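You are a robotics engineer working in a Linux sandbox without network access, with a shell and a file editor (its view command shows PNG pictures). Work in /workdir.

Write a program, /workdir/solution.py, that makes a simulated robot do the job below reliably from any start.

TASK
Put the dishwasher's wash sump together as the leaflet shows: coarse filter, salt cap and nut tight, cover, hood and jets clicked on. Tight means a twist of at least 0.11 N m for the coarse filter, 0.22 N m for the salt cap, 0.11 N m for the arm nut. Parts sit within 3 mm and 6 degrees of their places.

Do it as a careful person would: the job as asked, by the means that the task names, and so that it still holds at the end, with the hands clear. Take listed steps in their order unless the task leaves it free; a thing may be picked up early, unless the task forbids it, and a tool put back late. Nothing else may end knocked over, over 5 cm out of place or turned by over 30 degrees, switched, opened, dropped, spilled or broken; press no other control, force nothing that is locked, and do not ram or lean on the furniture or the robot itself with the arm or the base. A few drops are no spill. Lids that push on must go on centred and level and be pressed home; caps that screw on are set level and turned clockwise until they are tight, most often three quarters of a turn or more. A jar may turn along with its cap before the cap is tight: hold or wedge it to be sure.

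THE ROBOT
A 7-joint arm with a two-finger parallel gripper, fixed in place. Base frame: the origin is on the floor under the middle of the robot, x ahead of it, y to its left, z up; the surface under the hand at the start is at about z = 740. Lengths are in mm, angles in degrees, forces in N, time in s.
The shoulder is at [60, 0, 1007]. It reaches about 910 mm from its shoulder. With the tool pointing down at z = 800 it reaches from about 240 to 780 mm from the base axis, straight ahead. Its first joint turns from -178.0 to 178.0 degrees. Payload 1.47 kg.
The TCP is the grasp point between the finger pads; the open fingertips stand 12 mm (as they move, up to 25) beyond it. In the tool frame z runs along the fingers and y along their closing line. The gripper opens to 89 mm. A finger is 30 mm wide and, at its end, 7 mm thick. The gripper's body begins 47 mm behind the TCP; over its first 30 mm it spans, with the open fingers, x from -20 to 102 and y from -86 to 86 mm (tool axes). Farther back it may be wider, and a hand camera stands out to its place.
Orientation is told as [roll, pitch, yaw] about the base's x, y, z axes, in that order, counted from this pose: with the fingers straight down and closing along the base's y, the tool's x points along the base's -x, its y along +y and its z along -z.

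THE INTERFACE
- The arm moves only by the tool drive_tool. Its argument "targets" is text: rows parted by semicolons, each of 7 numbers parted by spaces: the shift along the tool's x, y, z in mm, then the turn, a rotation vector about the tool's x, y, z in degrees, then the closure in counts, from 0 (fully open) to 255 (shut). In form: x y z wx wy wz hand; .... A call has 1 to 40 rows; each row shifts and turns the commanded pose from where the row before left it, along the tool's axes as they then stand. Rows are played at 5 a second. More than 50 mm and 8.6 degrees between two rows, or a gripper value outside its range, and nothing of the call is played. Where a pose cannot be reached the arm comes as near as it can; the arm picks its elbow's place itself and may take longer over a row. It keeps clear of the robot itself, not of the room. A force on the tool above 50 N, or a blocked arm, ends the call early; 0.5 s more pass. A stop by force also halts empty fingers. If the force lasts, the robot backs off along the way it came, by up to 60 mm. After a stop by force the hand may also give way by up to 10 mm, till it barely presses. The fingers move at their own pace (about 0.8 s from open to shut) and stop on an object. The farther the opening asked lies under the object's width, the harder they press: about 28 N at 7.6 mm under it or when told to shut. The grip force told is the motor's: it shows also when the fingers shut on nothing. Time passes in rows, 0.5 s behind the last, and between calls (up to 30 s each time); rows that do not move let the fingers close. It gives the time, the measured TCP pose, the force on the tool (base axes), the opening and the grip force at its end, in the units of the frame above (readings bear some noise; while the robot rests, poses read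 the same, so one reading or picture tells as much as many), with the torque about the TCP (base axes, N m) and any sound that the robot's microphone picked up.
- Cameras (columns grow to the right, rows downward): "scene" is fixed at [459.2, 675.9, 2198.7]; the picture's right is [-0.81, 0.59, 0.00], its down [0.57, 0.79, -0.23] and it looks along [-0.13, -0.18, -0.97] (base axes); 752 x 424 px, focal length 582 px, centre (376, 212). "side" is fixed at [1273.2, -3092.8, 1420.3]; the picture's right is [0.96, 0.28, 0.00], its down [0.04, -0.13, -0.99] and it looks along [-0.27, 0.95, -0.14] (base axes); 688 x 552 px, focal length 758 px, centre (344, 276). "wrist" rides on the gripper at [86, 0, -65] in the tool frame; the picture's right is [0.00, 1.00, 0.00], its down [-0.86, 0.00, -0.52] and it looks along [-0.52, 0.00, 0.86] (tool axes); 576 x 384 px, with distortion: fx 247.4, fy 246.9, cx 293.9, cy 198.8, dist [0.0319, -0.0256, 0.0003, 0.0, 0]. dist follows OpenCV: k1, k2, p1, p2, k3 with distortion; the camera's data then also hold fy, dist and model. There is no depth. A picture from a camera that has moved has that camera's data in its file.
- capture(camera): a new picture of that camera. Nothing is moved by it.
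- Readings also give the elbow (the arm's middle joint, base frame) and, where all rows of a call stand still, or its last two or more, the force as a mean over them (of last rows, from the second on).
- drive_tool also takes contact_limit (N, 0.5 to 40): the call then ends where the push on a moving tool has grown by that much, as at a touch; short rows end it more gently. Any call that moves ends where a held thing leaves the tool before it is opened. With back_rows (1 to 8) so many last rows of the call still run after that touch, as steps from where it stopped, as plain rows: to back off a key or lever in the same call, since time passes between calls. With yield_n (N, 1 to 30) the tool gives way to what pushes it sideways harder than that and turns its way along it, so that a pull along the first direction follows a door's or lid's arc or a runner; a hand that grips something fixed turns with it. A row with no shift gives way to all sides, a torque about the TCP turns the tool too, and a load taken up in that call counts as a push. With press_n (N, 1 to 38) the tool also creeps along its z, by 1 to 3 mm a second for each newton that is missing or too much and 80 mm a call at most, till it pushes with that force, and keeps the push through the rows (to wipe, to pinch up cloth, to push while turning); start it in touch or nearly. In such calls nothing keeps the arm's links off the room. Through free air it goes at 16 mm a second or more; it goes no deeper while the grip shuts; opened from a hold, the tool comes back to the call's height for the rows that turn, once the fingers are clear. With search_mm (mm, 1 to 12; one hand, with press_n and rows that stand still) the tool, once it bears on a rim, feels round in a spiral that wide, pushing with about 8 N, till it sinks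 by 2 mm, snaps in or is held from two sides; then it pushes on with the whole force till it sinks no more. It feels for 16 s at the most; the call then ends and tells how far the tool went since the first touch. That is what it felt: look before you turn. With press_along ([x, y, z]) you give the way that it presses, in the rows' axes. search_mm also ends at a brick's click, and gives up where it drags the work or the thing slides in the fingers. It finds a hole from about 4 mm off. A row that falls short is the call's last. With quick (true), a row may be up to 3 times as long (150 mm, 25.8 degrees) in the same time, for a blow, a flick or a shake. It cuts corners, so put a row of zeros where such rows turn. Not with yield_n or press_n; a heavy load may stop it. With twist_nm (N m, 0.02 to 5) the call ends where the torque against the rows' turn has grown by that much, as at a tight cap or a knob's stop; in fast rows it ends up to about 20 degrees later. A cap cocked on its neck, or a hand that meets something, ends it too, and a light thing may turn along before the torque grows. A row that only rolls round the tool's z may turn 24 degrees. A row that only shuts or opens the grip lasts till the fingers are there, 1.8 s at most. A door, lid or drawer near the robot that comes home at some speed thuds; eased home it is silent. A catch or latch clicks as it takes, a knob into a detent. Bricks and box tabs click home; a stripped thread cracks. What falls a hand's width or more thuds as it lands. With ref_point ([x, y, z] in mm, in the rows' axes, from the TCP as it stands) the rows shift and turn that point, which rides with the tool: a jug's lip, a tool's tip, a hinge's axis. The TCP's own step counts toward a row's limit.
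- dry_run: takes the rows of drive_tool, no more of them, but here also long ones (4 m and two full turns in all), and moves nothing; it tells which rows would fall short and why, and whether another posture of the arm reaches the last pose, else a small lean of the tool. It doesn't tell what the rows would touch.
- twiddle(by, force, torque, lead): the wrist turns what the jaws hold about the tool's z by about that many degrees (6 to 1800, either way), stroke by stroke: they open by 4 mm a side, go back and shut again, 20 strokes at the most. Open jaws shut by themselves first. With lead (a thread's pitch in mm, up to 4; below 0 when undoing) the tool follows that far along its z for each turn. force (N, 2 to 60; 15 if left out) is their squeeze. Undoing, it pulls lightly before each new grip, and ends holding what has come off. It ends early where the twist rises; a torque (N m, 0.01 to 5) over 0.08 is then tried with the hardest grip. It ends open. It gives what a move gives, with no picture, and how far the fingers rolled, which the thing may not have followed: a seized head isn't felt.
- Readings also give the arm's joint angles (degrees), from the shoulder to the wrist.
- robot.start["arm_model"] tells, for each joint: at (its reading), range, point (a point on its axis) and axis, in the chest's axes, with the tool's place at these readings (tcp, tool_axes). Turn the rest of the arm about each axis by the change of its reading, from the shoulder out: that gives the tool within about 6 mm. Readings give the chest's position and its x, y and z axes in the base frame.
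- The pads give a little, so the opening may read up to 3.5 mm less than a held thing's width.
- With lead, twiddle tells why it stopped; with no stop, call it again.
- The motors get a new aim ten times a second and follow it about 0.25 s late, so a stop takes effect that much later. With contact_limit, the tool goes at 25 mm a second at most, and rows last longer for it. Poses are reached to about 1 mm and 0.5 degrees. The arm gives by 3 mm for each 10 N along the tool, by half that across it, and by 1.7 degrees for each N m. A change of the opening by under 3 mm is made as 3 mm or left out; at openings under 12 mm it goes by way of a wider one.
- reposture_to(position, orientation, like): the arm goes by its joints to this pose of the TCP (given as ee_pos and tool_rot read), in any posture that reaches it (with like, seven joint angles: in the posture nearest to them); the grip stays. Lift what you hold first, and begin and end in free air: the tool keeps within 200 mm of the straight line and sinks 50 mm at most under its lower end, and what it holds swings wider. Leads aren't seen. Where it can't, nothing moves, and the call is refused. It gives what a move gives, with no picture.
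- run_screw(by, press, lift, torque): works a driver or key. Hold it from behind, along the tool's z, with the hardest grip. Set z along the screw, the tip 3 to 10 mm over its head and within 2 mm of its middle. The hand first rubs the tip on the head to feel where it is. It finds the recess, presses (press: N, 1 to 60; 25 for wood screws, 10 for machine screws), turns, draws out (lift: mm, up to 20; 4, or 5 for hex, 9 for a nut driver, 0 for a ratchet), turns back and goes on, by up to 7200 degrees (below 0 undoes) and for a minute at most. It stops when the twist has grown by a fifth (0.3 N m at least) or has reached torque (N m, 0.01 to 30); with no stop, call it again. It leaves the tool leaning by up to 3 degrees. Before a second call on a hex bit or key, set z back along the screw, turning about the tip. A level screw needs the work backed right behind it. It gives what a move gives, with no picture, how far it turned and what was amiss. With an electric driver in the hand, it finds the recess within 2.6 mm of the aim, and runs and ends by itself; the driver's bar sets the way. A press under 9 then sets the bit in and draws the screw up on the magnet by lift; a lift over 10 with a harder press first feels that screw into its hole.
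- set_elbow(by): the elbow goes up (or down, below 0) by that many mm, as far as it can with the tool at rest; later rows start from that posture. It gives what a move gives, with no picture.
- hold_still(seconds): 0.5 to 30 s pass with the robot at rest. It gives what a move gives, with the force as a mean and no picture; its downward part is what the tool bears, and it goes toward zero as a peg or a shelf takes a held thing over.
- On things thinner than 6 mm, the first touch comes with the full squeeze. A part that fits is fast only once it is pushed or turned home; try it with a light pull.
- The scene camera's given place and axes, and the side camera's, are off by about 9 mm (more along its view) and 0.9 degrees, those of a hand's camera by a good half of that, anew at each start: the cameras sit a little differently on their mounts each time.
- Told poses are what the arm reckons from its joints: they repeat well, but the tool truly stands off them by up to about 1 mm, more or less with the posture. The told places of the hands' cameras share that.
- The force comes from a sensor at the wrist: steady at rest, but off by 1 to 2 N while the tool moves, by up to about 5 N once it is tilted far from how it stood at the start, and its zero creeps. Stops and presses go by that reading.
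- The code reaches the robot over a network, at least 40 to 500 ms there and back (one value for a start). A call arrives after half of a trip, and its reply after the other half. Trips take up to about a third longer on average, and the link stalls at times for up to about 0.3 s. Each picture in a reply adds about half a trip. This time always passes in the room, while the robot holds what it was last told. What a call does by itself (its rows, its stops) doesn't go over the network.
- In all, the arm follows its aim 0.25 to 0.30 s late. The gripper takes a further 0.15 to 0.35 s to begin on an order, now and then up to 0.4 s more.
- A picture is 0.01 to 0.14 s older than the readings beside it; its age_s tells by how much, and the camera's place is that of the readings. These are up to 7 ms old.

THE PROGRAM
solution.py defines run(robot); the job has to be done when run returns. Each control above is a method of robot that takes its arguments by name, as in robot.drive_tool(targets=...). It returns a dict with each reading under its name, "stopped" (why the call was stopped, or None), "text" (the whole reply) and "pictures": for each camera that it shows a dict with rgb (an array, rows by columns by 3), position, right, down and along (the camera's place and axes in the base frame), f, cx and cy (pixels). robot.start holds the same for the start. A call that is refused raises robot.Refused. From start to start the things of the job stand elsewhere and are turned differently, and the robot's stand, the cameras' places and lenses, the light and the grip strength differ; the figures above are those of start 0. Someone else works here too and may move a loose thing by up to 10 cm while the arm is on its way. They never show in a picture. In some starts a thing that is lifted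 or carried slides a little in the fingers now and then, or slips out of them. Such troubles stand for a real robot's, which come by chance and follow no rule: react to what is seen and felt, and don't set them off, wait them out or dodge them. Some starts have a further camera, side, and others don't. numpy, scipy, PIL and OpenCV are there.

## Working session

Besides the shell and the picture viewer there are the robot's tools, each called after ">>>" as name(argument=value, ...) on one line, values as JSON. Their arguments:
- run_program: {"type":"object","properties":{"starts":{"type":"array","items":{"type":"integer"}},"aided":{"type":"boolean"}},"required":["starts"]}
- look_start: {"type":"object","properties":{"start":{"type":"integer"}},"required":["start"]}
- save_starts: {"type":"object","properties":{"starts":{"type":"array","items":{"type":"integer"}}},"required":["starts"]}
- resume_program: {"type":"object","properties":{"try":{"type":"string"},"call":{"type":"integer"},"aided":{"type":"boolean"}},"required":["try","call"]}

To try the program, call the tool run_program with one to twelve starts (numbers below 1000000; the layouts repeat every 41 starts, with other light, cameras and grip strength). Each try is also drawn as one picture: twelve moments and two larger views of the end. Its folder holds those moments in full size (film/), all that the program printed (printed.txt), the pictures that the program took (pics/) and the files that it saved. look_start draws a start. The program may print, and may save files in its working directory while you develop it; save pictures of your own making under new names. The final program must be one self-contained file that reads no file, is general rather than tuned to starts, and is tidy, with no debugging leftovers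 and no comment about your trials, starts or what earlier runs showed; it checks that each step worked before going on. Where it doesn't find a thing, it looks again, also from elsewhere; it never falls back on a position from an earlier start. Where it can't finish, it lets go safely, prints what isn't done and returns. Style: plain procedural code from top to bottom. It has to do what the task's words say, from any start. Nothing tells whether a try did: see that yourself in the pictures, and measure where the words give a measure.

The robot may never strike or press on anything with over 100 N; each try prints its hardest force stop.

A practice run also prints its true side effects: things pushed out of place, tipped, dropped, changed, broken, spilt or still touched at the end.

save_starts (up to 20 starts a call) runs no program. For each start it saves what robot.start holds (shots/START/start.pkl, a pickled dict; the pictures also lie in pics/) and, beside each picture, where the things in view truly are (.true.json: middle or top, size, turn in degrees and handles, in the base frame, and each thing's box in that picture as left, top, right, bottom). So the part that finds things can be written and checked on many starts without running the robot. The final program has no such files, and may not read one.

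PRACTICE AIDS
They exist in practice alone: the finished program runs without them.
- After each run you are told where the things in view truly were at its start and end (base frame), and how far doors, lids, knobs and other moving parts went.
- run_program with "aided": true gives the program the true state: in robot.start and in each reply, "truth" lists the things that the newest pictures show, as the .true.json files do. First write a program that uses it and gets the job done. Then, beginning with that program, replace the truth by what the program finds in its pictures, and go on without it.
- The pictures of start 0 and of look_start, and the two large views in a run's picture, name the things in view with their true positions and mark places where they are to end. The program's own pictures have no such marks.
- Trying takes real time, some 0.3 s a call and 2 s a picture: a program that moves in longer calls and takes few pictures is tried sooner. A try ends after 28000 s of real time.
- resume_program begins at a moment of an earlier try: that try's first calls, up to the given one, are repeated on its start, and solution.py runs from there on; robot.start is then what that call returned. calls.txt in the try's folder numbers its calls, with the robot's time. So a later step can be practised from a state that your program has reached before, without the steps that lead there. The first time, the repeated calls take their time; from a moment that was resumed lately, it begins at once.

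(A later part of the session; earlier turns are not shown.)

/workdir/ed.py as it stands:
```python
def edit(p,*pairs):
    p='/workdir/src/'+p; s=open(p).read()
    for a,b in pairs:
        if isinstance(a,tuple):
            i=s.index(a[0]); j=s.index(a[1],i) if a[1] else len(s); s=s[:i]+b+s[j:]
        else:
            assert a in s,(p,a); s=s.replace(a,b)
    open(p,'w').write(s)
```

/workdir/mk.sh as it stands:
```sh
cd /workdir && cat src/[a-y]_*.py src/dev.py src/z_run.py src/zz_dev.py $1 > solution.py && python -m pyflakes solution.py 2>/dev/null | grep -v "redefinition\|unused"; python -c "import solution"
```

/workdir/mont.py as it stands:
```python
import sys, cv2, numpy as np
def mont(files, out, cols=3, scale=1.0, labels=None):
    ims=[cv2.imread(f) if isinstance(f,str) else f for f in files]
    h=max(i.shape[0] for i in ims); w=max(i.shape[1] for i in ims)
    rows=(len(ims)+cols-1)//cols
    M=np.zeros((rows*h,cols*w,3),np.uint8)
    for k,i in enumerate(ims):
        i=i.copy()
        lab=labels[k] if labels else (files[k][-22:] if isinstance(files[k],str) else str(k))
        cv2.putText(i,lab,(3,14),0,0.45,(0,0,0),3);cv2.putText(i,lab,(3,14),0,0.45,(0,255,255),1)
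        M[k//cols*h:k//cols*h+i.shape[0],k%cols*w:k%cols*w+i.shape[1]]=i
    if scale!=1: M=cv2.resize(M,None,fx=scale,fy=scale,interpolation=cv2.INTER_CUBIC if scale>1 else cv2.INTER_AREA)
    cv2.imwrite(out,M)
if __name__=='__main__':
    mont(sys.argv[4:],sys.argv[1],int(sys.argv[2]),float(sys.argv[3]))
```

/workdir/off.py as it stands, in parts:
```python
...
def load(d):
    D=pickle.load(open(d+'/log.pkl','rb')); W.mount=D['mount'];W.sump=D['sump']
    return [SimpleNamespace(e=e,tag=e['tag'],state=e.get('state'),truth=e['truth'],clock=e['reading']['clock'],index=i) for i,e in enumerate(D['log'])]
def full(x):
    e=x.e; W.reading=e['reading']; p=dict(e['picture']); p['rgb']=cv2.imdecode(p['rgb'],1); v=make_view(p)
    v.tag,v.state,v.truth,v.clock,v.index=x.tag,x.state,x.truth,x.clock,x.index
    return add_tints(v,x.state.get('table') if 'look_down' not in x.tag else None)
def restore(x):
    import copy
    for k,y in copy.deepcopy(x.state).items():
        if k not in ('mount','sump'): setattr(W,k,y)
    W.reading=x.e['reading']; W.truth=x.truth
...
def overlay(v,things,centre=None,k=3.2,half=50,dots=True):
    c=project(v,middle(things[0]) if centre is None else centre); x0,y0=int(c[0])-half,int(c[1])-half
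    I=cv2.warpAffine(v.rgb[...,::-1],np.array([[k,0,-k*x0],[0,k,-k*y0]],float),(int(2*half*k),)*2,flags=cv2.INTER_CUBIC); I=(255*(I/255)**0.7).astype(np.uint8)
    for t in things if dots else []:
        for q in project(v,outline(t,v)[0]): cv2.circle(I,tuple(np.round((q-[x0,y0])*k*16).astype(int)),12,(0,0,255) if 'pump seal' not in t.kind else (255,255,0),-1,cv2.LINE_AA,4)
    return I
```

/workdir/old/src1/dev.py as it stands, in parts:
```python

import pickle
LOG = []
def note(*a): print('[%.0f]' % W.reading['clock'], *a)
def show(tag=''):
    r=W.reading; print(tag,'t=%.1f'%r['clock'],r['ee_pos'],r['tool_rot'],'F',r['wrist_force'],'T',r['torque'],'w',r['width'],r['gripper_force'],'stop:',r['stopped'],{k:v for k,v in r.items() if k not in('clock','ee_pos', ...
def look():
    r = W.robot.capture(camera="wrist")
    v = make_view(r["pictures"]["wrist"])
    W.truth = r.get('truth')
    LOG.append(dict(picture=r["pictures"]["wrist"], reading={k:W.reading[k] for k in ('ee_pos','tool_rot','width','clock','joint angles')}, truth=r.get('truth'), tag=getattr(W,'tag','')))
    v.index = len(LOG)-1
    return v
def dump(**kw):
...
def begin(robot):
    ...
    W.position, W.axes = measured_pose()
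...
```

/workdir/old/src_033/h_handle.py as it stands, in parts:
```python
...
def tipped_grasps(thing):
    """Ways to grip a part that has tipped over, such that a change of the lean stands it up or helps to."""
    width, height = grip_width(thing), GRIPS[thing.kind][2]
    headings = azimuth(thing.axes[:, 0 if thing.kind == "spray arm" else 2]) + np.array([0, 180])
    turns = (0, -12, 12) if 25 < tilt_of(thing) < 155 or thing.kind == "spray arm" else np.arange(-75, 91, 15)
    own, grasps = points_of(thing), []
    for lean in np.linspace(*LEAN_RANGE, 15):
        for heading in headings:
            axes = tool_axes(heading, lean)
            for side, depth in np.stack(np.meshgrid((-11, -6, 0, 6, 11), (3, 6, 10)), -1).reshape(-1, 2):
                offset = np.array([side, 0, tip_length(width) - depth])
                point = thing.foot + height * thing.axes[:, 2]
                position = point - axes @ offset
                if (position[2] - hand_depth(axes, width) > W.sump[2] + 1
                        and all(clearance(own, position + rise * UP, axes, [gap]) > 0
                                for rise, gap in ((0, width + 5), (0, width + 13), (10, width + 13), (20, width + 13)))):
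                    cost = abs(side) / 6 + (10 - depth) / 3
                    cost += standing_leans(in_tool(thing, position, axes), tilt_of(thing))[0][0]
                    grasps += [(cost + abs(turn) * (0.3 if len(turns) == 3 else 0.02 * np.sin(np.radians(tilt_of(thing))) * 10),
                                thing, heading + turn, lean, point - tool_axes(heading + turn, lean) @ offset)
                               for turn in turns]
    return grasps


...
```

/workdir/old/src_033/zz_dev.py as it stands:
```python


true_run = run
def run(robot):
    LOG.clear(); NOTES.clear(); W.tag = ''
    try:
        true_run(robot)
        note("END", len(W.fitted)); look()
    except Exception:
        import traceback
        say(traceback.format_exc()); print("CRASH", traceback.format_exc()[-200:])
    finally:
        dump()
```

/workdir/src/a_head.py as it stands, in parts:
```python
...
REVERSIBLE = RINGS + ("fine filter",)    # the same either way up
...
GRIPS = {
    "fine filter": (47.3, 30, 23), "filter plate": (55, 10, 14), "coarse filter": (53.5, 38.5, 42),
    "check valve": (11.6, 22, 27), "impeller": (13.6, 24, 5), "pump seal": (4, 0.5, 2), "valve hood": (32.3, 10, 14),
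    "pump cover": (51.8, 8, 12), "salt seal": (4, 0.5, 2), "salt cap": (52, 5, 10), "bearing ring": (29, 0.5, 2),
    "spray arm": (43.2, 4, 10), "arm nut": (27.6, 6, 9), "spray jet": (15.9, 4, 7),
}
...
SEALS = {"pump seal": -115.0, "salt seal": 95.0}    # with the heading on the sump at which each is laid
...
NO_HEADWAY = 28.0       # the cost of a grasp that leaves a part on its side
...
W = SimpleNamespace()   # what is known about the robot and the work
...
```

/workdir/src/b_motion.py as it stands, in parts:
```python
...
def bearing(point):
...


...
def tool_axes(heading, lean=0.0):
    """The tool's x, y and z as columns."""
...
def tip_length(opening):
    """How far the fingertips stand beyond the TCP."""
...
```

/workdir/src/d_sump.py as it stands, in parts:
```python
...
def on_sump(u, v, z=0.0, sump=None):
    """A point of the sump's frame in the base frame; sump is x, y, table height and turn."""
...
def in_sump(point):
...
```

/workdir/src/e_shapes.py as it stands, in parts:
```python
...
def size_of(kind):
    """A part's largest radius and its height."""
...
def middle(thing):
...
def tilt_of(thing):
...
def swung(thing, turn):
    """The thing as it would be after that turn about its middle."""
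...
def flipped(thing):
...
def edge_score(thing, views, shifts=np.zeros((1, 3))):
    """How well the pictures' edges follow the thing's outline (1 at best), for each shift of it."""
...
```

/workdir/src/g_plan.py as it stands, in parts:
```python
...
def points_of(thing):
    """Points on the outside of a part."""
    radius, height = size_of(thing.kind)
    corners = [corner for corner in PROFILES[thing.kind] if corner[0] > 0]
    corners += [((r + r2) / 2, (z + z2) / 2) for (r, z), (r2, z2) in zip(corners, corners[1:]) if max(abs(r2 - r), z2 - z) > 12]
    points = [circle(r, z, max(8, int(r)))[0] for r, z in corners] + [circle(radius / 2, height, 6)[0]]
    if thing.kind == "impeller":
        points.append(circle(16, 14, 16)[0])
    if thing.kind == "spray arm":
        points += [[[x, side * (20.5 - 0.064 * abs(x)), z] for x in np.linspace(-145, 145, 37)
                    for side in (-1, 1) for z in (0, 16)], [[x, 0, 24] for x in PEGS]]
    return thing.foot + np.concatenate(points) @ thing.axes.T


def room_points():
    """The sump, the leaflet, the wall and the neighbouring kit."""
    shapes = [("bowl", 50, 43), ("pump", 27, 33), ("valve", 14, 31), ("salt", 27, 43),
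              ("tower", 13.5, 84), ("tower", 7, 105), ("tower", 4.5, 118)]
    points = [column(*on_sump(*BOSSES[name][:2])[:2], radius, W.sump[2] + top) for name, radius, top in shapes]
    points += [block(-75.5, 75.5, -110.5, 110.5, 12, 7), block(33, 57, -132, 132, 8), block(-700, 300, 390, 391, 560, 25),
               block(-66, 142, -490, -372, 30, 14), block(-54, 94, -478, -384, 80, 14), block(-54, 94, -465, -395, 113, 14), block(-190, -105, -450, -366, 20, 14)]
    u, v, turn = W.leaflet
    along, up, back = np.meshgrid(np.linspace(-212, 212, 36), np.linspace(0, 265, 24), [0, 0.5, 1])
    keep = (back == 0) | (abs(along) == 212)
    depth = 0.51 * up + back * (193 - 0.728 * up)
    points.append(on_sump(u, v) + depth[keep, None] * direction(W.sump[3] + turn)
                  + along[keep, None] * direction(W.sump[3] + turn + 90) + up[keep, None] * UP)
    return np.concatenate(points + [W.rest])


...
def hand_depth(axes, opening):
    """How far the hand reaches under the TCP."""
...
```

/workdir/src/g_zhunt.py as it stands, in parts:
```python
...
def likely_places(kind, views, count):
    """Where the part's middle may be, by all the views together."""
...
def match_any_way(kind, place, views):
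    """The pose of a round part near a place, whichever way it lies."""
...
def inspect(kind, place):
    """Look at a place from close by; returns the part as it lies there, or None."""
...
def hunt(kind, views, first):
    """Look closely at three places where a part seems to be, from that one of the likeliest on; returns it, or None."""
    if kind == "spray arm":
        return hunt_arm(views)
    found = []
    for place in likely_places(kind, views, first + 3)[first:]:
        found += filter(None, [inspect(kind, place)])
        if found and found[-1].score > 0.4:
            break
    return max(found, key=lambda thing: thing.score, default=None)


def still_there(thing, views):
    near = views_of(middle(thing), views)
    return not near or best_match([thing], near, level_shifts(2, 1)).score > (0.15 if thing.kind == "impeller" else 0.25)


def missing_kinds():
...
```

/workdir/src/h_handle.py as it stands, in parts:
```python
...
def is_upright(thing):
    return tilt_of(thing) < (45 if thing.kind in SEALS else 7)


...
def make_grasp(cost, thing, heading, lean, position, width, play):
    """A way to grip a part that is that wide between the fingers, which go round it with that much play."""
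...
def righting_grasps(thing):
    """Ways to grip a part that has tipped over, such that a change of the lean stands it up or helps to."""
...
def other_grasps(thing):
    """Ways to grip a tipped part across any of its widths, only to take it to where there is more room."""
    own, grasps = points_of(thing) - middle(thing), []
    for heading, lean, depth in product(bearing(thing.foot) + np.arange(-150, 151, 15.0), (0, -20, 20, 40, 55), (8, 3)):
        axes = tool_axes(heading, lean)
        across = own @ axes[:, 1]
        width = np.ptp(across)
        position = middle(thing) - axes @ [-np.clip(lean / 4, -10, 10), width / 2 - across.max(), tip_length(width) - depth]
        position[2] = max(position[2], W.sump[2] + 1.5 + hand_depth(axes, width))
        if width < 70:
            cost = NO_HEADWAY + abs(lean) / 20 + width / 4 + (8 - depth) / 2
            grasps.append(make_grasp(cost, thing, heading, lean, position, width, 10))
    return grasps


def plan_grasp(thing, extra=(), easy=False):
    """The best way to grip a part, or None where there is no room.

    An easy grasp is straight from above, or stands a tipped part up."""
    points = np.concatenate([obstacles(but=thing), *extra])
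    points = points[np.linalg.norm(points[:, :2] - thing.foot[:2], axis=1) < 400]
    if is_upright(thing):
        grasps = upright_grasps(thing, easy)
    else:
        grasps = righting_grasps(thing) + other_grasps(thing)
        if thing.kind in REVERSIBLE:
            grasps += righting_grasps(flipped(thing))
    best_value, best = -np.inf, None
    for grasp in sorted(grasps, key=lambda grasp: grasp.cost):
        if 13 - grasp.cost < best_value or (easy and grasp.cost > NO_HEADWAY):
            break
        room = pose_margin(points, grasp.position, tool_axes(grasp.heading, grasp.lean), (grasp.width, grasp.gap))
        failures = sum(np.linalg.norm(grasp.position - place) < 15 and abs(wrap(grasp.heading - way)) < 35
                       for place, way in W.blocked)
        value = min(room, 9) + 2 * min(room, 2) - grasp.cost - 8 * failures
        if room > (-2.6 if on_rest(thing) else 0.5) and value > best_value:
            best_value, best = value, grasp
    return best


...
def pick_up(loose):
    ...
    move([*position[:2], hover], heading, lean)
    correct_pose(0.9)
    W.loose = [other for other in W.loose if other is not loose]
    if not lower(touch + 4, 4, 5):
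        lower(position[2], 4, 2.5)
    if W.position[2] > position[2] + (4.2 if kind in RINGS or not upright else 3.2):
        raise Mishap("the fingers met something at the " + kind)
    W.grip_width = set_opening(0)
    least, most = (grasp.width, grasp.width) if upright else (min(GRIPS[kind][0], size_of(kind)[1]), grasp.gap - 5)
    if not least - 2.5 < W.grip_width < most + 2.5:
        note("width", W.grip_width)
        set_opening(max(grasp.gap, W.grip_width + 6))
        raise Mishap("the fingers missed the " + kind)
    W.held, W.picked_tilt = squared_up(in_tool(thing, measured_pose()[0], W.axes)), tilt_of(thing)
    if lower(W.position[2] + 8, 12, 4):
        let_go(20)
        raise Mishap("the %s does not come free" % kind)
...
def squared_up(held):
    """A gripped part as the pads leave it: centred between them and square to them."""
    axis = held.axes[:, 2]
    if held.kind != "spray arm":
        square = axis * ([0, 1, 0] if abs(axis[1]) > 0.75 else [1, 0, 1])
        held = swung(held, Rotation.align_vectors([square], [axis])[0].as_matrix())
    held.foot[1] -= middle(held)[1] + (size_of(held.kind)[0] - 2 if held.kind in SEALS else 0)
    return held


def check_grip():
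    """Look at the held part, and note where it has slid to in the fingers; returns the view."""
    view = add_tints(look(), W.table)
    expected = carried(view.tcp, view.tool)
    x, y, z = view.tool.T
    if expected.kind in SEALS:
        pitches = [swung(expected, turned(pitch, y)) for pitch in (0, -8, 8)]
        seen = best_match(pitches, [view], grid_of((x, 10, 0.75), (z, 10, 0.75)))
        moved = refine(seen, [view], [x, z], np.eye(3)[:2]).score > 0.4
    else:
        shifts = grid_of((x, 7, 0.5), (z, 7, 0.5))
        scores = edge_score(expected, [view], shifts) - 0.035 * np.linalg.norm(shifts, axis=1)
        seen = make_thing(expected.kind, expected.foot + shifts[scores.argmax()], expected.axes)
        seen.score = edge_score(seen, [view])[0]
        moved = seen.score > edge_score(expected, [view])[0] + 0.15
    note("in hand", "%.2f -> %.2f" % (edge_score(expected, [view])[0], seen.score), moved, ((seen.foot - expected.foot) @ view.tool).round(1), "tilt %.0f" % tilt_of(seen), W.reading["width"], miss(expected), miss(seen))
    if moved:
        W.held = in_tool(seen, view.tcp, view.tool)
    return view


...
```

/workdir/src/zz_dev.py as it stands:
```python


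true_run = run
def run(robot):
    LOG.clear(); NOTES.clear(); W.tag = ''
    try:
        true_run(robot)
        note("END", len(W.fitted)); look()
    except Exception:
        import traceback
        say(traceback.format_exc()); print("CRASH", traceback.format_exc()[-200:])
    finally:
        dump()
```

>>> run_program(starts=[1,2,3,6,9,13,14,15,16,17], aided=true)

```text
start 1: the program ran to its end; ended at 892 s after 508 calls; force stops 0; side effects: none; picture: runs/034_start1/film.png
truly, at the start (base frame, mm): fine filter middle [293.0, 705.0, 763.0], turned 156.0 degrees; filter plate middle [155.0, 549.0, 749.0], turned 87.0 degrees; pump impeller middle [334.0, 641.0, 757.0], turned -24.0 degrees; pump seal middle [577.0, 339.0, 751.0], turned -44.0 degrees; check valve middle [526.0, 119.0, 756.0], turned 81.0 degrees; salt seal middle [518.0, 278.0, 751.0], turned -44.0 degrees; bearing ring middle [466.0, 224.0, 751.0], turned -44.0 degrees; spray arm middle [334.0, 343.0, 752.0], turned -41.0 degrees; coarse filter middle [430.0, 597.0, 764.0], turned 24.0 degrees; pump cover middle [238.0, 652.0, 753.0], turned 52.0 degrees; valve hood middle [702.0, 355.0, 754.0], turned 69.0 degrees; salt cap middle [524.0, 513.0, 750.0], turned 124.0 degrees; arm nut middle [683.0, 252.0, 749.0], turned -104.0 degrees; spray jet middle [627.0, 260.0, 748.0], turned 141.0 degrees; spray jet middle [443.0, 168.0, 748.0], turned -161.0 degrees; ring rest middle [522.0, 281.0, 744.0], turned -44.0 degrees
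truly, at the end (base frame, mm): fine filter middle [381.0, 472.0, 775.0], turned -42.0 degrees; filter plate middle [382.0, 472.0, 788.0], turned 74.0 degrees; pump impeller middle [407.0, 383.0, 769.0], turned 7.0 degrees; pump seal middle [407.0, 382.0, 764.0], turned -71.0 degrees; check valve middle [444.0, 340.0, 768.0], turned -136.0 degrees; salt seal middle [518.0, 278.0, 751.0], turned -44.0 degrees; bearing ring middle [463.0, 223.0, 751.0], turned -45.0 degrees; spray arm middle [334.0, 343.0, 752.0], turned -41.0 degrees; coarse filter middle [381.0, 472.0, 786.0], turned 37.0 degrees; pump cover middle [238.0, 652.0, 753.0], turned 52.0 degrees; valve hood middle [702.0, 355.0, 754.0], turned 69.0 degrees; salt cap middle [524.0, 513.0, 750.0], turned 124.0 degrees; spray jet middle [443.0, 168.0, 748.0], turned -161.0 degrees; spray jet middle [175.0, 433.0, 748.0], turned 50.0 degrees; ring rest middle [522.0, 281.0, 744.0], turned -44.0 degrees
OK fine filter 193
OK filter plate 140
OK check valve 140
OK impeller 153
OK pump seal 113

start 2: the program ran to its end; ended at 687 s after 374 calls; force stops 0; side effects: none; picture: runs/034_start2/film.png
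truly, at the start (base frame, mm): fine filter middle [158.0, 590.0, 763.0], turned 118.0 degrees; filter plate middle [32.0, 567.0, 749.0], turned 31.0 degrees; pump seal middle [548.0, 368.0, 751.0], turned -41.0 degrees; check valve middle [391.0, 141.0, 756.0], turned 152.0 degrees; salt seal middle [492.0, 304.0, 751.0], turned -41.0 degrees; bearing ring middle [442.0, 248.0, 751.0], turned -41.0 degrees; spray arm middle [224.0, 369.0, 752.0], turned -44.0 degrees; coarse filter middle [226.0, 762.0, 764.0], turned -98.0 degrees; pump cover middle [278.0, 674.0, 753.0], turned -176.0 degrees; valve hood middle [392.0, 323.0, 754.0], turned -61.0 degrees; salt cap middle [645.0, 380.0, 750.0], turned 117.0 degrees; arm nut middle [436.0, 168.0, 749.0], turned -8.0 degrees; spray jet middle [353.0, 221.0, 748.0], turned -35.0 degrees; spray jet middle [194.0, 330.0, 748.0], turned 112.0 degrees; spray jet middle [470.0, 214.0, 748.0], turned 46.0 degrees; sump leaflet middle [515.0, 660.0, 873.0], turned -48.0 degrees
truly, at the end (base frame, mm): fine filter middle [275.0, 507.0, 775.0], turned -152.0 degrees; filter plate middle [274.0, 507.0, 788.0], turned 68.0 degrees; pump impeller middle [301.0, 419.0, 769.0], turned -176.0 degrees; pump seal middle [301.0, 419.0, 764.0], turned -4.0 degrees; check valve middle [338.0, 375.0, 768.0], turned 26.0 degrees; salt seal middle [492.0, 305.0, 751.0], turned -41.0 degrees; bearing ring middle [443.0, 248.0, 751.0], turned -41.0 degrees; spray arm middle [224.0, 369.0, 752.0], turned -44.0 degrees; coarse filter middle [275.0, 507.0, 786.0], turned -25.0 degrees; pump cover middle [278.0, 674.0, 753.0], turned -176.0 degrees; valve hood middle [392.0, 323.0, 754.0], turned -61.0 degrees; salt cap middle [645.0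, 380.0, 750.0], turned 117.0 degrees; arm nut middle [436.0, 168.0, 749.0], turned -8.0 degrees; spray jet middle [353.0, 221.0, 748.0], turned -35.0 degrees; spray jet middle [194.0, 330.0, 748.0], turned 112.0 degrees; spray jet middle [470.0, 214.0, 748.0], turned 46.0 degrees
OK filter plate 97
OK check valve 115
OK impeller 110
OK pump seal 116

start 3: the program ran to its end; ended at 590 s after 360 calls; force stops 0; side effects: none; picture: runs/034_start3/film.png
truly, at the start (base frame, mm): fine filter middle [505.0, 311.0, 763.0], turned -55.0 degrees; filter plate middle [326.0, 304.0, 749.0], turned -65.0 degrees; pump impeller middle [432.0, 370.0, 757.0], turned -79.0 degrees; pump seal middle [590.0, -213.0, 751.0], turned -95.0 degrees; check valve middle [270.0, -271.0, 756.0], turned -31.0 degrees; salt seal middle [506.0, -206.0, 751.0], turned -95.0 degrees; bearing ring middle [431.0, -200.0, 751.0], turned -95.0 degrees; spray arm middle [286.0, 47.0, 752.0], turned -88.0 degrees; coarse filter middle [565.0, 226.0, 764.0], turned -146.0 degrees; pump cover middle [624.0, 340.0, 753.0], turned 133.0 degrees; valve hood middle [370.0, -147.0, 754.0], turned -148.0 degrees; salt cap middle [573.0, -87.0, 750.0], turned -105.0 degrees; arm nut middle [449.0, -271.0, 749.0], turned 22.0 degrees; spray jet middle [338.0, 9.0, 748.0], turned 106.0 degrees; spray jet middle [265.0, -150.0, 748.0], turned -167.0 degrees; spray jet middle [403.0, -89.0, 748.0], turned -168.0 degrees
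truly, at the end (base frame, mm): fine filter middle [453.0, 115.0, 775.0], turned -65.0 degrees; filter plate middle [454.0, 114.0, 788.0], turned -99.0 degrees; pump impeller middle [409.0, 33.0, 769.0], turned -113.0 degrees; pump seal middle [409.0, 33.0, 764.0], turned -97.0 degrees; check valve middle [405.0, -24.0, 768.0], turned -109.0 degrees; salt seal middle [505.0, -206.0, 751.0], turned -94.0 degrees; bearing ring middle [431.0, -200.0, 751.0], turned -95.0 degrees; spray arm middle [286.0, 47.0, 752.0], turned -88.0 degrees; coarse filter middle [453.0, 114.0, 786.0], turned -142.0 degrees; pump cover middle [624.0, 340.0, 753.0], turned 133.0 degrees; valve hood middle [370.0, -147.0, 754.0], turned -148.0 degrees; salt cap middle [573.0, -87.0, 750.0], turned -105.0 degrees; arm nut middle [449.0, -271.0, 749.0], turned 22.0 degrees; spray jet middle [338.0, 9.0, 748.0], turned 106.0 degrees; spray jet middle [265.0, -150.0, 748.0], turned -167.0 degrees; spray jet middle [403.0, -89.0, 748.0], turned -168.0 degrees
OK fine filter 213

start 6: the program ran to its end; ended at 1757 s after 868 calls; force stops 0; side effects: sump impeller on the floor; picture: runs/034_start6/film.png
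truly, at the start (base frame, mm): fine filter middle [251.0, 764.0, 763.0], turned -24.0 degrees; filter plate middle [147.0, 511.0, 749.0], turned -42.0 degrees; pump impeller middle [60.0, 562.0, 757.0], turned -52.0 degrees; pump seal middle [639.0, 368.0, 751.0], turned -43.0 degrees; check valve middle [526.0, 453.0, 756.0], turned 122.0 degrees; salt seal middle [581.0, 306.0, 751.0], turned -43.0 degrees; bearing ring middle [530.0, 251.0, 751.0], turned -43.0 degrees; spray arm middle [312.0, 374.0, 752.0], turned -43.0 degrees; coarse filter middle [329.0, 657.0, 764.0], turned 111.0 degrees; pump cover middle [208.0, 631.0, 753.0], turned 18.0 degrees; valve hood middle [560.0, 208.0, 754.0], turned 23.0 degrees; salt cap middle [451.0, 564.0, 750.0], turned -112.0 degrees; arm nut middle [400.0, 197.0, 749.0], turned 124.0 degrees; spray jet middle [472.0, 278.0, 748.0], turned 176.0 degrees; spray jet middle [685.0, 327.0, 748.0], turned 171.0 degrees; spray jet middle [679.0, 423.0, 748.0], turned 71.0 degrees
truly, at the end (base frame, mm): fine filter middle [345.0, 508.0, 775.0], turned 66.0 degrees; filter plate middle [346.0, 508.0, 788.0], turned 0.0 degrees; pump impeller middle [-74.0, 261.0, 17.0], turned -169.0 degrees; pump seal middle [372.0, 419.0, 764.0], turned 15.0 degrees; check valve middle [409.0, 375.0, 768.0], turned -124.0 degrees; salt seal middle [581.0, 306.0, 751.0], turned -43.0 degrees; bearing ring middle [530.0, 251.0, 751.0], turned -43.0 degrees; spray arm middle [313.0, 373.0, 752.0], turned -37.0 degrees; coarse filter middle [346.0, 507.0, 786.0], turned 51.0 degrees; pump cover middle [208.0, 631.0, 753.0], turned 18.0 degrees; valve hood middle [560.0, 208.0, 754.0], turned 23.0 degrees; salt cap middle [451.0, 564.0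, 750.0], turned -112.0 degrees; arm nut middle [400.0, 197.0, 749.0], turned 124.0 degrees; spray jet middle [473.0, 273.0, 748.0], turned -172.0 degrees; ring rest middle [584.0, 310.0, 744.0], turned -43.0 degrees; prong tip middle [542.0, 92.0, 749.0], turned -45.0 degrees
OK fine filter 149
OK filter plate 148
OK coarse filter 207
OK check valve 112
[1396] FAILED impeller
OK pump seal 347

start 9: the program ran to its end; ended at 1317 s after 746 calls; force stops 0; side effects: none; picture: runs/034_start9/film.png
truly, at the start (base frame, mm): fine filter middle [153.0, 734.0, 763.0], turned 26.0 degrees; filter plate middle [133.0, 572.0, 749.0], turned -22.0 degrees; pump impeller middle [214.0, 689.0, 757.0], turned -121.0 degrees; pump seal middle [568.0, 344.0, 751.0], turned -51.0 degrees; check valve middle [425.0, 317.0, 756.0], turned 165.0 degrees; salt seal middle [502.0, 290.0, 751.0], turned -51.0 degrees; bearing ring middle [444.0, 243.0, 751.0], turned -51.0 degrees; spray arm middle [257.0, 339.0, 752.0], turned -50.0 degrees; coarse filter middle [279.0, 639.0, 764.0], turned 99.0 degrees; pump cover middle [46.0, 647.0, 753.0], turned 122.0 degrees; valve hood middle [678.0, 444.0, 754.0], turned 38.0 degrees; salt cap middle [494.0, 444.0, 750.0], turned -133.0 degrees; arm nut middle [394.0, 194.0, 749.0], turned -38.0 degrees; spray jet middle [468.0, 170.0, 748.0], turned -138.0 degrees; spray jet middle [228.0, 279.0, 748.0], turned -158.0 degrees; spray jet middle [381.0, 328.0, 748.0], turned -178.0 degrees
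truly, at the end (base frame, mm): fine filter middle [66.0, 830.0, 193.0], turned 27.0 degrees; filter plate middle [275.0, 507.0, 788.0], turned 24.0 degrees; pump impeller middle [301.0, 419.0, 769.0], turned -4.0 degrees; pump seal middle [379.0, 418.0, 772.0], turned -17.0 degrees; check valve middle [338.0, 375.0, 768.0], turned -134.0 degrees; salt seal middle [503.0, 290.0, 751.0], turned -51.0 degrees; bearing ring middle [444.0, 243.0, 751.0], turned -51.0 degrees; spray arm middle [257.0, 339.0, 752.0], turned -50.0 degrees; coarse filter middle [275.0, 507.0, 786.0], turned 104.0 degrees; pump cover middle [46.0, 647.0, 753.0], turned 122.0 degrees; valve hood middle [678.0, 444.0, 754.0], turned 38.0 degrees; salt cap middle [494.0, 444.0, 750.0], turned -133.0 degrees; arm nut middle [394.0, 194.0, 749.0], turned -38.0 degrees; spray jet middle [468.0, 170.0, 748.0], turned -138.0 degrees; spray jet middle [228.0, 279.0, 748.0], turned -158.0 degrees; spray jet middle [381.0, 328.0, 748.0], turned -178.0 degrees
[409] FAILED fine filter
OK filter plate 84
OK coarse filter 204
OK check valve 190
OK impeller 109
[1308] FAILED pump seal

start 13: the program ran to its end; ended at 844 s after 496 calls; force stops 0; side effects: none; picture: runs/034_start13/film.png
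truly, at the start (base frame, mm): fine filter middle [307.0, 568.0, 763.0], turned -105.0 degrees; filter plate middle [69.0, 533.0, 749.0], turned -30.0 degrees; pump impeller middle [406.0, 275.0, 757.0], turned -139.0 degrees; pump seal middle [558.0, 268.0, 751.0], turned -41.0 degrees; check valve middle [571.0, 369.0, 756.0], turned -132.0 degrees; spray arm middle [218.0, 296.0, 752.0], turned -45.0 degrees; coarse filter middle [306.0, 744.0, 764.0], turned -43.0 degrees; pump cover middle [166.0, 636.0, 753.0], turned 52.0 degrees; valve hood middle [618.0, 230.0, 754.0], turned -145.0 degrees; salt cap middle [477.0, 311.0, 750.0], turned -48.0 degrees; arm nut middle [361.0, 169.0, 749.0], turned -8.0 degrees; spray jet middle [244.0, 201.0, 748.0], turned -158.0 degrees; spray jet middle [375.0, 90.0, 748.0], turned -54.0 degrees
truly, at the end (base frame, mm): filter plate middle [276.0, 436.0, 788.0], turned -60.0 degrees; pump impeller middle [302.0, 348.0, 769.0], turned -14.0 degrees; pump seal middle [301.0, 348.0, 764.0], turned 20.0 degrees; check valve middle [339.0, 305.0, 768.0], turned -26.0 degrees; salt seal middle [502.0, 205.0, 751.0], turned -41.0 degrees; bearing ring middle [453.0, 148.0, 751.0], turned -41.0 degrees; spray arm middle [218.0, 296.0, 752.0], turned -45.0 degrees; coarse filter middle [275.0, 436.0, 786.0], turned 132.0 degrees; pump cover middle [166.0, 636.0, 753.0], turned 52.0 degrees; valve hood middle [618.0, 230.0, 754.0], turned -145.0 degrees; salt cap middle [477.0, 311.0, 750.0], turned -48.0 degrees; arm nut middle [361.0, 169.0, 749.0], turned -8.0 degrees; spray jet middle [244.0, 201.0, 748.0], turned -158.0 degrees; spray jet middle [375.0, 90.0, 748.0], turned -54.0 degrees; spray jet middle [419.0, 206.0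, 748.0], turned -162.0 degrees; ring rest middle [505.0, 208.0, 744.0], turned -41.0 degrees
OK fine filter 120
OK coarse filter 261
OK check valve 100
OK impeller 104
OK pump seal 129

start 14: the program ran to its end; ended at 1174 s after 708 calls; force stops 0; side effects: none; picture: runs/034_start14/film.png
truly, at the start (base frame, mm): fine filter middle [549.0, 290.0, 763.0], turned 94.0 degrees; filter plate middle [353.0, 270.0, 749.0], turned 89.0 degrees; pump impeller middle [581.0, 0.0, 757.0], turned -76.0 degrees; pump seal middle [537.0, -235.0, 751.0], turned -98.0 degrees; salt seal middle [452.0, -224.0, 751.0], turned -98.0 degrees; bearing ring middle [378.0, -214.0, 751.0], turned -98.0 degrees; spray arm middle [324.0, -4.0, 752.0], turned 86.0 degrees; coarse filter middle [496.0, 181.0, 764.0], turned -75.0 degrees; pump cover middle [646.0, 302.0, 753.0], turned -24.0 degrees; valve hood middle [395.0, -152.0, 754.0], turned -39.0 degrees; salt cap middle [582.0, -93.0, 750.0], turned 178.0 degrees; arm nut middle [517.0, -312.0, 749.0], turned 17.0 degrees; spray jet middle [609.0, -311.0, 748.0], turned 17.0 degrees; spray jet middle [391.0, -304.0, 748.0], turned -126.0 degrees; ring rest middle [457.0, -224.0, 744.0], turned -98.0 degrees; sump leaflet middle [744.0, -1.0, 873.0], turned -93.0 degrees
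truly, at the end (base frame, mm): filter plate middle [453.0, 64.0, 788.0], turned 70.0 degrees; pump impeller middle [454.0, -12.0, 765.0], turned -152.0 degrees; pump seal middle [409.0, -17.0, 764.0], turned -93.0 degrees; check valve middle [405.0, -73.0, 768.0], turned 150.0 degrees; salt seal middle [452.0, -223.0, 751.0], turned -97.0 degrees; bearing ring middle [378.0, -214.0, 751.0], turned -97.0 degrees; spray arm middle [324.0, -4.0, 752.0], turned 86.0 degrees; coarse filter middle [453.0, 64.0, 786.0], turned -81.0 degrees; pump cover middle [646.0, 302.0, 753.0], turned -24.0 degrees; valve hood middle [395.0, -152.0, 754.0], turned -39.0 degrees; salt cap middle [582.0, -93.0, 750.0], turned 178.0 degrees; arm nut middle [517.0, -312.0, 749.0], turned 17.0 degrees; spray jet middle [391.0, -304.0, 748.0], turned -126.0 degrees; sump leaflet middle [744.0, -1.0, 873.0], turned -93.0 degrees; ring rest middle [457.0, -224.0, 744.0], turned -97.0 degrees
OK fine filter 135
OK filter plate 100
OK check valve 234
[1031] FAILED impeller
OK pump seal 115

start 15: the program ran to its end; ended at 1128 s after 548 calls; force stops 0; side effects: none; picture: runs/034_start15/film.png
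truly, at the start (base frame, mm): fine filter middle [152.0, 628.0, 763.0], turned -130.0 degrees; filter plate middle [110.0, 475.0, 749.0], turned 110.0 degrees; pump seal middle [664.0, 313.0, 751.0], turned -27.0 degrees; check valve middle [542.0, 434.0, 756.0], turned 141.0 degrees; salt seal middle [625.0, 238.0, 751.0], turned -27.0 degrees; bearing ring middle [590.0, 171.0, 751.0], turned -27.0 degrees; spray arm middle [264.0, 298.0, 752.0], turned -45.0 degrees; coarse filter middle [315.0, 560.0, 764.0], turned -177.0 degrees; pump cover middle [216.0, 540.0, 753.0], turned 127.0 degrees; valve hood middle [476.0, 473.0, 754.0], turned 65.0 degrees; salt cap middle [574.0, 355.0, 750.0], turned -48.0 degrees; arm nut middle [421.0, 152.0, 749.0], turned -52.0 degrees; spray jet middle [521.0, 116.0, 748.0], turned -162.0 degrees; spray jet middle [459.0, 252.0, 748.0], turned 40.0 degrees; spray jet middle [524.0, 53.0, 748.0], turned -66.0 degrees; prong tip middle [542.0, 21.0, 749.0], turned -45.0 degrees
truly, at the end (base frame, mm): fine filter middle [346.0, 436.0, 775.0], turned 68.0 degrees; filter plate middle [345.0, 437.0, 788.0], turned 160.0 degrees; pump impeller middle [372.0, 347.0, 769.0], turned 6.0 degrees; pump seal middle [372.0, 348.0, 764.0], turned -6.0 degrees; check valve middle [410.0, 305.0, 768.0], turned 19.0 degrees; salt seal middle [625.0, 238.0, 751.0], turned -27.0 degrees; bearing ring middle [590.0, 171.0, 751.0], turned -27.0 degrees; spray arm middle [264.0, 298.0, 752.0], turned -45.0 degrees; coarse filter middle [346.0, 436.0, 786.0], turned 125.0 degrees; pump cover middle [216.0, 540.0, 753.0], turned 127.0 degrees; valve hood middle [476.0, 473.0, 754.0], turned 65.0 degrees; salt cap middle [574.0, 355.0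, 750.0], turned -48.0 degrees; arm nut middle [421.0, 152.0, 749.0], turned -52.0 degrees; spray jet middle [521.0, 116.0, 748.0], turned -162.0 degrees; spray jet middle [459.0, 252.0, 748.0], turned 40.0 degrees; spray jet middle [524.0, 53.0, 748.0], turned -66.0 degrees
OK filter plate 108
OK coarse filter 308
OK check valve 231
OK impeller 236

start 16: the program ran to its end; ended at 1038 s after 538 calls; force stops 0; side effects: none; picture: runs/034_start16/film.png
truly, at the start (base frame, mm): fine filter middle [539.0, 277.0, 763.0], turned -167.0 degrees; filter plate middle [330.0, 285.0, 749.0], turned 75.0 degrees; pump impeller middle [430.0, 256.0, 757.0], turned -114.0 degrees; pump seal middle [585.0, -171.0, 751.0], turned -93.0 degrees; check valve middle [545.0, 72.0, 756.0], turned 108.0 degrees; salt seal middle [500.0, -167.0, 751.0], turned -93.0 degrees; bearing ring middle [425.0, -163.0, 751.0], turned -93.0 degrees; spray arm middle [313.0, 55.0, 752.0], turned -90.0 degrees; coarse filter middle [554.0, 164.0, 764.0], turned 54.0 degrees; pump cover middle [516.0, 354.0, 753.0], turned -112.0 degrees; valve hood middle [344.0, -215.0, 754.0], turned 52.0 degrees; salt cap middle [435.0, -245.0, 750.0], turned -17.0 degrees; arm nut middle [401.0, -104.0, 749.0], turned -164.0 degrees; spray jet middle [464.0, 184.0, 748.0], turned 127.0 degrees; spray jet middle [360.0, -59.0, 748.0], turned -49.0 degrees; sump leaflet middle [756.0, 78.0, 873.0], turned -81.0 degrees
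truly, at the end (base frame, mm): filter plate middle [453.0, 114.0, 788.0], turned 15.0 degrees; pump impeller middle [409.0, 33.0, 769.0], turned 27.0 degrees; pump seal middle [410.0, 33.0, 764.0], turned -51.0 degrees; check valve middle [405.0, -24.0, 768.0], turned 134.0 degrees; salt seal middle [500.0, -167.0, 751.0], turned -93.0 degrees; bearing ring middle [425.0, -163.0, 751.0], turned -93.0 degrees; spray arm middle [313.0, 55.0, 752.0], turned -90.0 degrees; coarse filter middle [453.0, 114.0, 786.0], turned 133.0 degrees; pump cover middle [517.0, 360.0, 753.0], turned -113.0 degrees; valve hood middle [344.0, -215.0, 754.0], turned 52.0 degrees; salt cap middle [435.0, -245.0, 750.0], turned -17.0 degrees; arm nut middle [401.0, -104.0, 749.0], turned -164.0 degrees; spray jet middle [464.0, 184.0, 748.0], turned 127.0 degrees; spray jet middle [360.0, -59.0, 748.0], turned -49.0 degrees; sump leaflet middle [756.0, 78.0, 873.0], turned -81.0 degrees; ring rest middle [505.0, -168.0, 744.0], turned -93.0 degrees
OK fine filter 154
OK filter plate 122
OK coarse filter 155
OK check valve 250
OK impeller 182

start 17: the program ran to its end; ended at 1045 s after 523 calls; force stops 0; side effects: none; picture: runs/034_start17/film.png
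truly, at the start (base frame, mm): fine filter middle [365.0, 656.0, 763.0], turned -170.0 degrees; filter plate middle [98.0, 586.0, 749.0], turned 28.0 degrees; pump impeller middle [236.0, 558.0, 757.0], turned 179.0 degrees; pump seal middle [639.0, 363.0, 751.0], turned -45.0 degrees; check valve middle [550.0, 528.0, 756.0], turned -139.0 degrees; salt seal middle [578.0, 303.0, 751.0], turned -45.0 degrees; bearing ring middle [525.0, 250.0, 751.0], turned -45.0 degrees; spray arm middle [250.0, 370.0, 752.0], turned -46.0 degrees; coarse filter middle [323.0, 786.0, 764.0], turned 8.0 degrees; pump cover middle [180.0, 659.0, 753.0], turned 69.0 degrees; valve hood middle [522.0, 351.0, 754.0], turned -147.0 degrees; salt cap middle [619.0, 241.0, 750.0], turned 146.0 degrees; arm nut middle [471.0, 319.0, 749.0], turned 6.0 degrees; spray jet middle [286.0, 424.0, 748.0], turned -7.0 degrees; spray jet middle [421.0, 278.0, 748.0], turned -178.0 degrees; spray jet middle [481.0, 211.0, 748.0], turned -55.0 degrees
truly, at the end (base frame, mm): fine filter middle [345.0, 507.0, 775.0], turned -166.0 degrees; filter plate middle [346.0, 506.0, 788.0], turned -8.0 degrees; pump impeller middle [372.0, 418.0, 769.0], turned 140.0 degrees; pump seal middle [371.0, 419.0, 764.0], turned 108.0 degrees; check valve middle [409.0, 376.0, 768.0], turned -29.0 degrees; salt seal middle [566.0, 292.0, 751.0], turned -54.0 degrees; bearing ring middle [525.0, 249.0, 751.0], turned -45.0 degrees; spray arm middle [250.0, 370.0, 752.0], turned -46.0 degrees; coarse filter middle [346.0, 507.0, 786.0], turned 159.0 degrees; pump cover middle [180.0, 659.0, 753.0], turned 69.0 degrees; valve hood middle [522.0, 351.0, 754.0], turned -147.0 degrees; salt cap middle [569.0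, 209.0, 750.0], turned 148.0 degrees; arm nut middle [471.0, 319.0, 749.0], turned 6.0 degrees; spray jet middle [286.0, 424.0, 748.0], turned -7.0 degrees; spray jet middle [421.0, 278.0, 748.0], turned -178.0 degrees; spray jet middle [481.0, 211.0, 748.0], turned -55.0 degrees
OK fine filter 129
OK coarse filter 347
OK check valve 233
OK pump seal 171
```

```bash
cd /workdir; f(){ awk -v a=$2 -v b=$3 '{t=$1; gsub(/[][]/,"",t); if (t+0>=a && t+0<=b) print}' runs/$1/notes.txt | grep -v "likely\|flip\|missing" | cut -c1-150; echo; }; f 034_start6 700 1400; f 034_start9 1030 1310; f 034_start14 600 1031 | head -24
```

```text
[706] in hand 0.49 -> 0.49 False [0. 0. 0.] tilt 0 11.2 TRUE[ 0.7 -0.8  0.5] t1 TRUE[ 0.7 -0.8  0.5] t1
[715] inserted to 11.6 of 12 [-0.4 -0.3  0.5]
[718] SITS check valve score 0.39 against 0.36 TRUE[ 0.6 -1.7  0.1] t0
[718] RECOVERED check valve 112
[718] pick impeller [-163.  296.    0.] tilt 0 heading -85 lean 0 cost 0 width 14
[722] sight impeller 0.43 TRUE[ 2.  -1.2  0. ] t0
[733] DROPPED impeller [-163.  296.  107.]
[736] LOST the impeller slipped out of the fingers
[787] inspect impeller [-77. 198.  15.] tilt 114 score 0.21 TRUE[-262.6 -293.2 -737.7] t0
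[811] inspect impeller [-125.   96.   22.] tilt 67 score 0.31 TRUE[-301.1 -187.4 -745.4] t0
[819] inspect impeller [124. 326.  38.] tilt 101 score 0.71 TRUE[-313.7 -526.2 -760.9] t0
[819] pick impeller [124. 342.  41.] tilt 101 heading 78 lean 62 cost 9 width 34
[839] width 0.0
[841] LOST the fingers missed the impeller
[895] inspect impeller [-96. 218.  24.] tilt 53 score 0.20 TRUE[-234.4 -294.4 -746.7] t0
[918] inspect impeller [-138.  126.   18.] tilt 133 score 0.32 TRUE[-270.3 -199.6 -740.9] t0
[927] inspect impeller [125. 326.  35.] tilt 101 score 0.71 TRUE[-314.1 -527.1 -757.7] t0
[927] pick impeller [125. 343.  38.] tilt 101 heading 78 lean 41 cost 12 width 34
[944] width 0.0
[946] LOST the fingers missed the impeller
[1000] inspect impeller [-77. 199.  15.] tilt 114 score 0.21 TRUE[-261.8 -294.1 -737.7] t0
[1024] inspect impeller [-125.   91.   22.] tilt 67 score 0.30 TRUE[-304.5 -184.7 -745.3] t0
[1035] inspect impeller [124. 325.  41.] tilt 101 score 0.71 TRUE[-313.9 -525.3 -764.2] t0
[1035] pick impeller [124. 341.  44.] tilt 101 heading -102 lean -35 cost 9 width 34
[1035] NARROW WAY 10 True False
[1067] width 0.0
[1069] LOST the fingers missed the impeller
[1123] inspect impeller [-96. 198.  24.] tilt 53 score 0.19 TRUE[-248.5 -280.  -746.9] t0
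[1146] inspect impeller [-125.   96.   22.] tilt 67 score 0.31 TRUE[-301.2 -187.4 -745.4] t0
[1157] inspect impeller [126. 326.  31.] tilt 101 score 0.70 TRUE[-314.1 -528.  -754.4] t0
[1157] pick impeller [126. 343.  35.] tilt 101 heading 78 lean 62 cost 9 width 34
[1176] width 0.0
[1178] LOST the fingers missed the impeller
[1228] inspect impeller [-102.  184.   24.] tilt 52 score 0.24 TRUE[-254.3 -266.1 -746.9] t0
[1245] inspect impeller [-120.  101.   32.] tilt 64 score 0.30 TRUE[-300.9 -194.  -755. ] t0
[1255] inspect impeller [125. 326.  29.] tilt 102 score 0.69 TRUE[-313.9 -527.2 -752.2] t0
[1255] pick impeller [125. 343.  33.] tilt 102 heading 78 lean 62 cost 14 width 34
[1273] width 0.0
[1275] LOST the fingers missed the impeller
[1330] inspect impeller [-77. 197.  15.] tilt 114 score 0.20 TRUE[-263.  -292.9 -737.7] t0
[1353] inspect impeller [-138.  125.   18.] tilt 133 score 0.33 TRUE[-270.9 -199.1 -740.9] t0
[1362] inspect impeller [125. 326.  36.] tilt 101 score 0.72 TRUE[-314.1 -526.7 -758.5] t0
[1362] pick impeller [125. 342.  39.] tilt 101 heading -102 lean -35 cost 9 width 34
[1362] NARROW WAY 10 True False
[1395] width 0.0
[1396] LOST the fingers missed the impeller
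[1396] FAILED impeller

[1070] inspect pump seal [ 11. -82.  32.] tilt 46 score 0.76 TRUE[ 0.4 -0.4 -0.4] t46
[1070] LOST there is no room to grip the pump seal
[1120] inspect pump seal [ 11. -83.  33.] tilt 46 score 0.76 TRUE[-0.2 -0.  -0.6] t46
[1120] LOST there is no room to grip the pump seal
[1168] inspect pump seal [ 11. -82.  32.] tilt 46 score 0.75 TRUE[ 0.3 -0.7  0. ] t46
[1168] LOST there is no room to grip the pump seal
[1216] inspect pump seal [ 11. -82.  33.] tilt 46 score 0.72 TRUE[-0.1 -0.4 -0.5] t46
[1216] LOST there is no room to grip the pump seal
[1259] inspect pump seal [ 11. -82.  32.] tilt 46 score 0.72 TRUE[ 0.2 -0.4 -0.3] t46
[1259] LOST there is no room to grip the pump seal
[1308] inspect pump seal [ 11. -82.  33.] tilt 46 score 0.71 TRUE[-0.1 -0.7 -0.9] t46
[1308] LOST there is no room to grip the pump seal
[1308] FAILED pump seal

[601] inserted to 28.9 of 12 [-0.2 -0.2 -0.2]
[610] STOP stopped in row 3: it sank and bears again, or is held from two sides;  11.2 [404.9, -74.1, 798.4] [-0.2, -0.6, 1.0]
[610] SEARCH stopped in row 3: it sank and bears again, or is held from two sides; the commanded pose is now the measured one [404.9, -74.1, 798.4] [-
[611] inserted to 11.5 of 12 [ 0.1 -0.5  0.7]
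[613] SITS check valve score 0.33 against 0.25 TRUE[0.  0.8 0.1] t0
[613] RECOVERED check valve 234
[613] pick impeller [128. -10.   0.] tilt 0 heading -100 lean 0 cost 0 width 14
[619] sight impeller 0.43 TRUE[-0.7  0.4  0. ] t0
[633] DROPPED impeller [-44. -26. 184.]
[636] LOST the impeller slipped out of the fingers
[690] inspect impeller [  1. -22.  24.] tilt 116 score 0.52 TRUE[0.3 0.2 0.5] t113
[690] LOST there is no room to grip the impeller
[758] inspect impeller [  0. -22.  25.] tilt 116 score 0.52 TRUE[0.3 0.1 0.4] t113
[758] LOST there is no room to grip the impeller
[827] inspect impeller [  1. -22.  24.] tilt 112 score 0.48 TRUE[0.2 0.5 0.6] t113
[827] LOST there is no room to grip the impeller
[895] inspect impeller [  1. -22.  26.] tilt 112 score 0.47 TRUE[-0.4  0.4 -0.8] t113
[895] LOST there is no room to grip the impeller
[963] inspect impeller [  1. -22.  25.] tilt 116 score 0.50 TRUE[0.1 0.1 0.1] t113
[963] LOST there is no room to grip the impeller
[1031] inspect impeller [  0. -22.  25.] tilt 116 score 0.49 TRUE[0.4 0.1 0.3] t113
[1031] LOST there is no room to grip the impeller
[1031] FAILED impeller
```

```bash
cd /workdir; cat > x4.py <<'E'
from off import *
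L=load('runs/034_start6')
xs=[x for x in L if 812<x.clock<820]
vs=[full(x) for x in xs]; restore(xs[-1]); print(len(vs))
t=match_any_way('impeller',on_sump(124,326,38),vs); print(in_sump(middle(t)),tilt_of(t),t.score,[edge_score(t,[v]) for v in vs])
cv2.imwrite('m.png',np.hstack([overlay(v,[t],k=2.2,half=90) for v in vs]))
E
timeout 100 python x4.py
```

```text
2
[125.76072325 331.46042488  15.1718618 ] 100.56298070643533 0.5480457729700404 [array([0.59896856]), array([0.58539867])]
```

View /workdir/m.png

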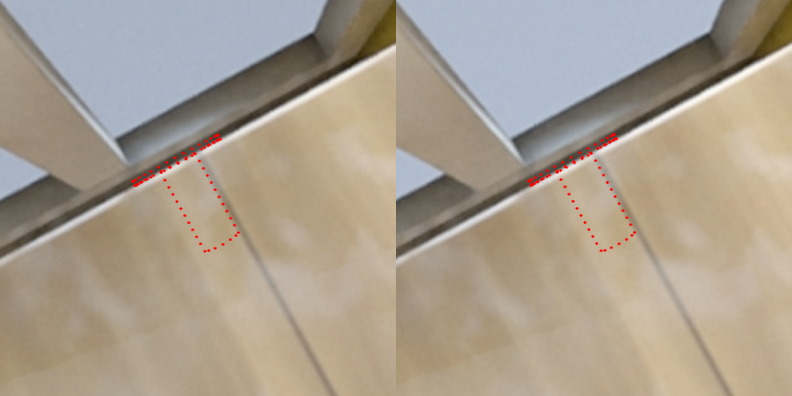

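```bash
cd /workdir; cat > x2.py <<'E'
from ed import edit
edit('g_plan.py', ("""("pump", 27, 33), ("valve", 14, 31), ("salt", 27, 43),
              ("tower",""", """("pump", 27, 22), ("pump", 22, 33), ("valve", 14, 31), ("salt", 26, 26),
              ("salt", 22, 43), ("tower","""), ("max(8, int(r)))[0] for r, z in corners]", "max(12, int(r)))[0] for r, z in corners]"))
edit('g_zhunt.py', (("    found = []\n    for place in likely_places", "def still_there"), '''    found = []
    for place in likely_places(kind, views, first + 3)[first:]:
        thing = inspect(kind, place)
        if thing:
            failures = sum(np.linalg.norm(tried[:2] - thing.foot[:2]) < 40 for tried, _ in W.blocked)
            thing.score *= 0.6 ** max(0, failures - 1)
            found.append(thing)
            if thing.score > 0.4:
                break
    return max(found, key=lambda thing: thing.score, default=None)


'''))
edit('h_handle.py', ("(45 if thing.kind in SEALS else 7)", "(55 if thing.kind in SEALS else 7)"),
 (("    own, grasps = points_of(thing) - middle", "def plan_grasp"), '''    own, grasps = points_of(thing), []
    for heading, lean in product(bearing(thing.foot) + np.arange(-150, 151, 15.0), (0, -20, 20, 40, 55)):
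        axes = tool_axes(heading, lean)
        x, y, z = (own @ axes).T
        for depth, side in product((9, 14, 20, 26, 32), (0, -9, 9)):
            between = z < z.min() + depth
            width, centre = np.ptp(y[between]), (y[between].min() + y[between].max()) / 2
            touched = between & (abs(y - centre) > width / 2 - 1.5)
            position = axes @ [x[touched].mean() + side, centre, z.min() + depth - tip_length(width)]
            if (width < min(70, np.ptp(y[z < z.min() + depth - 3]) + 2)
                    and position[2] - hand_depth(axes, width) > W.sump[2] + 1):
                cost = NO_HEADWAY + abs(lean) / 20 + abs(side) / 6 + width / 4 + 0.3 * abs(np.ptp(z) - depth)
                grasps.append(make_grasp(cost, thing, heading, lean, position, width, 10))
    return grasps


'''),
 ("""    else:
        grasps = righting_grasps(thing) + other_grasps(thing)
        if thing.kind in REVERSIBLE:
            grasps += righting_grasps(flipped(thing))
""", """    else:
        grasps = other_grasps(thing)
        if thing.kind not in SEALS:
            grasps += righting_grasps(thing) + (righting_grasps(flipped(thing)) if thing.kind in REVERSIBLE else [])
"""),
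 ("(min(GRIPS[kind][0], size_of(kind)[1]), grasp.gap - 5)", "(4, grasp.gap - 5)"),
 (("    axis = held.axes[:, 2]\n    if held.kind", "def check_grip"), '''    axis = held.axes[:, 2]
    endwise = abs(axis[1]) > 0.75
    if held.kind != "spray arm":
        held = swung(held, Rotation.align_vectors([axis * ([0, 1, 0] if endwise else [1, 0, 1])], [axis])[0].as_matrix())
    if not endwise:
        held.foot[1] = 2 - size_of(held.kind)[0] if held.kind in SEALS else 0
    return held


'''))
E
python x2.py; sed -i "s/^for a in .*/for a in (('runs\/034_start9','pump seal'),('runs\/034_start14','impeller'),('runs\/033_start13','fine filter'),('runs\/033_start1','fine filter'),('runs\/033_start1','impeller')):/" x3.py; timeout 500 python x3.py
```

```text
runs/034_start9 pump seal [ 11. -82.  33.] 46 0.71 TRUE[-0.1 -0.7 -0.9] t46 (7, 68, 35, 4, 73) 0.1
runs/034_start14 impeller [  0. -22.  25.] 116 0.49 TRUE[0.4 0.1 0.3] t113 (40, -154, 0, 19, 59) 14.6
runs/033_start13 fine filter [203.  73.  24.] 90 0.74 TRUE[-0.4  1.2  0.1] t90 (47, 166, -20, 51, 38) 9.1
runs/033_start1 fine filter [164. 305.  25.] 88 0.76 TRUE[-0.2  0.4 -0.7] t90 (47, 58, 40, 48, 35) 8.0
runs/033_start1 impeller [114. 264.  15.] 114 0.56 TRUE[ 1.8  0.9 -1.7] t114 (39, 39, 20, 22, 40) 3.0
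```

```bash
cd /workdir; sed -i 's/^SALT, SHARE.*/SALT, SHARE, STEPS = 2, 0.6, STEPS[6:]/' e33.py; sh mk.sh e33.py
```

```text
(no output)
```

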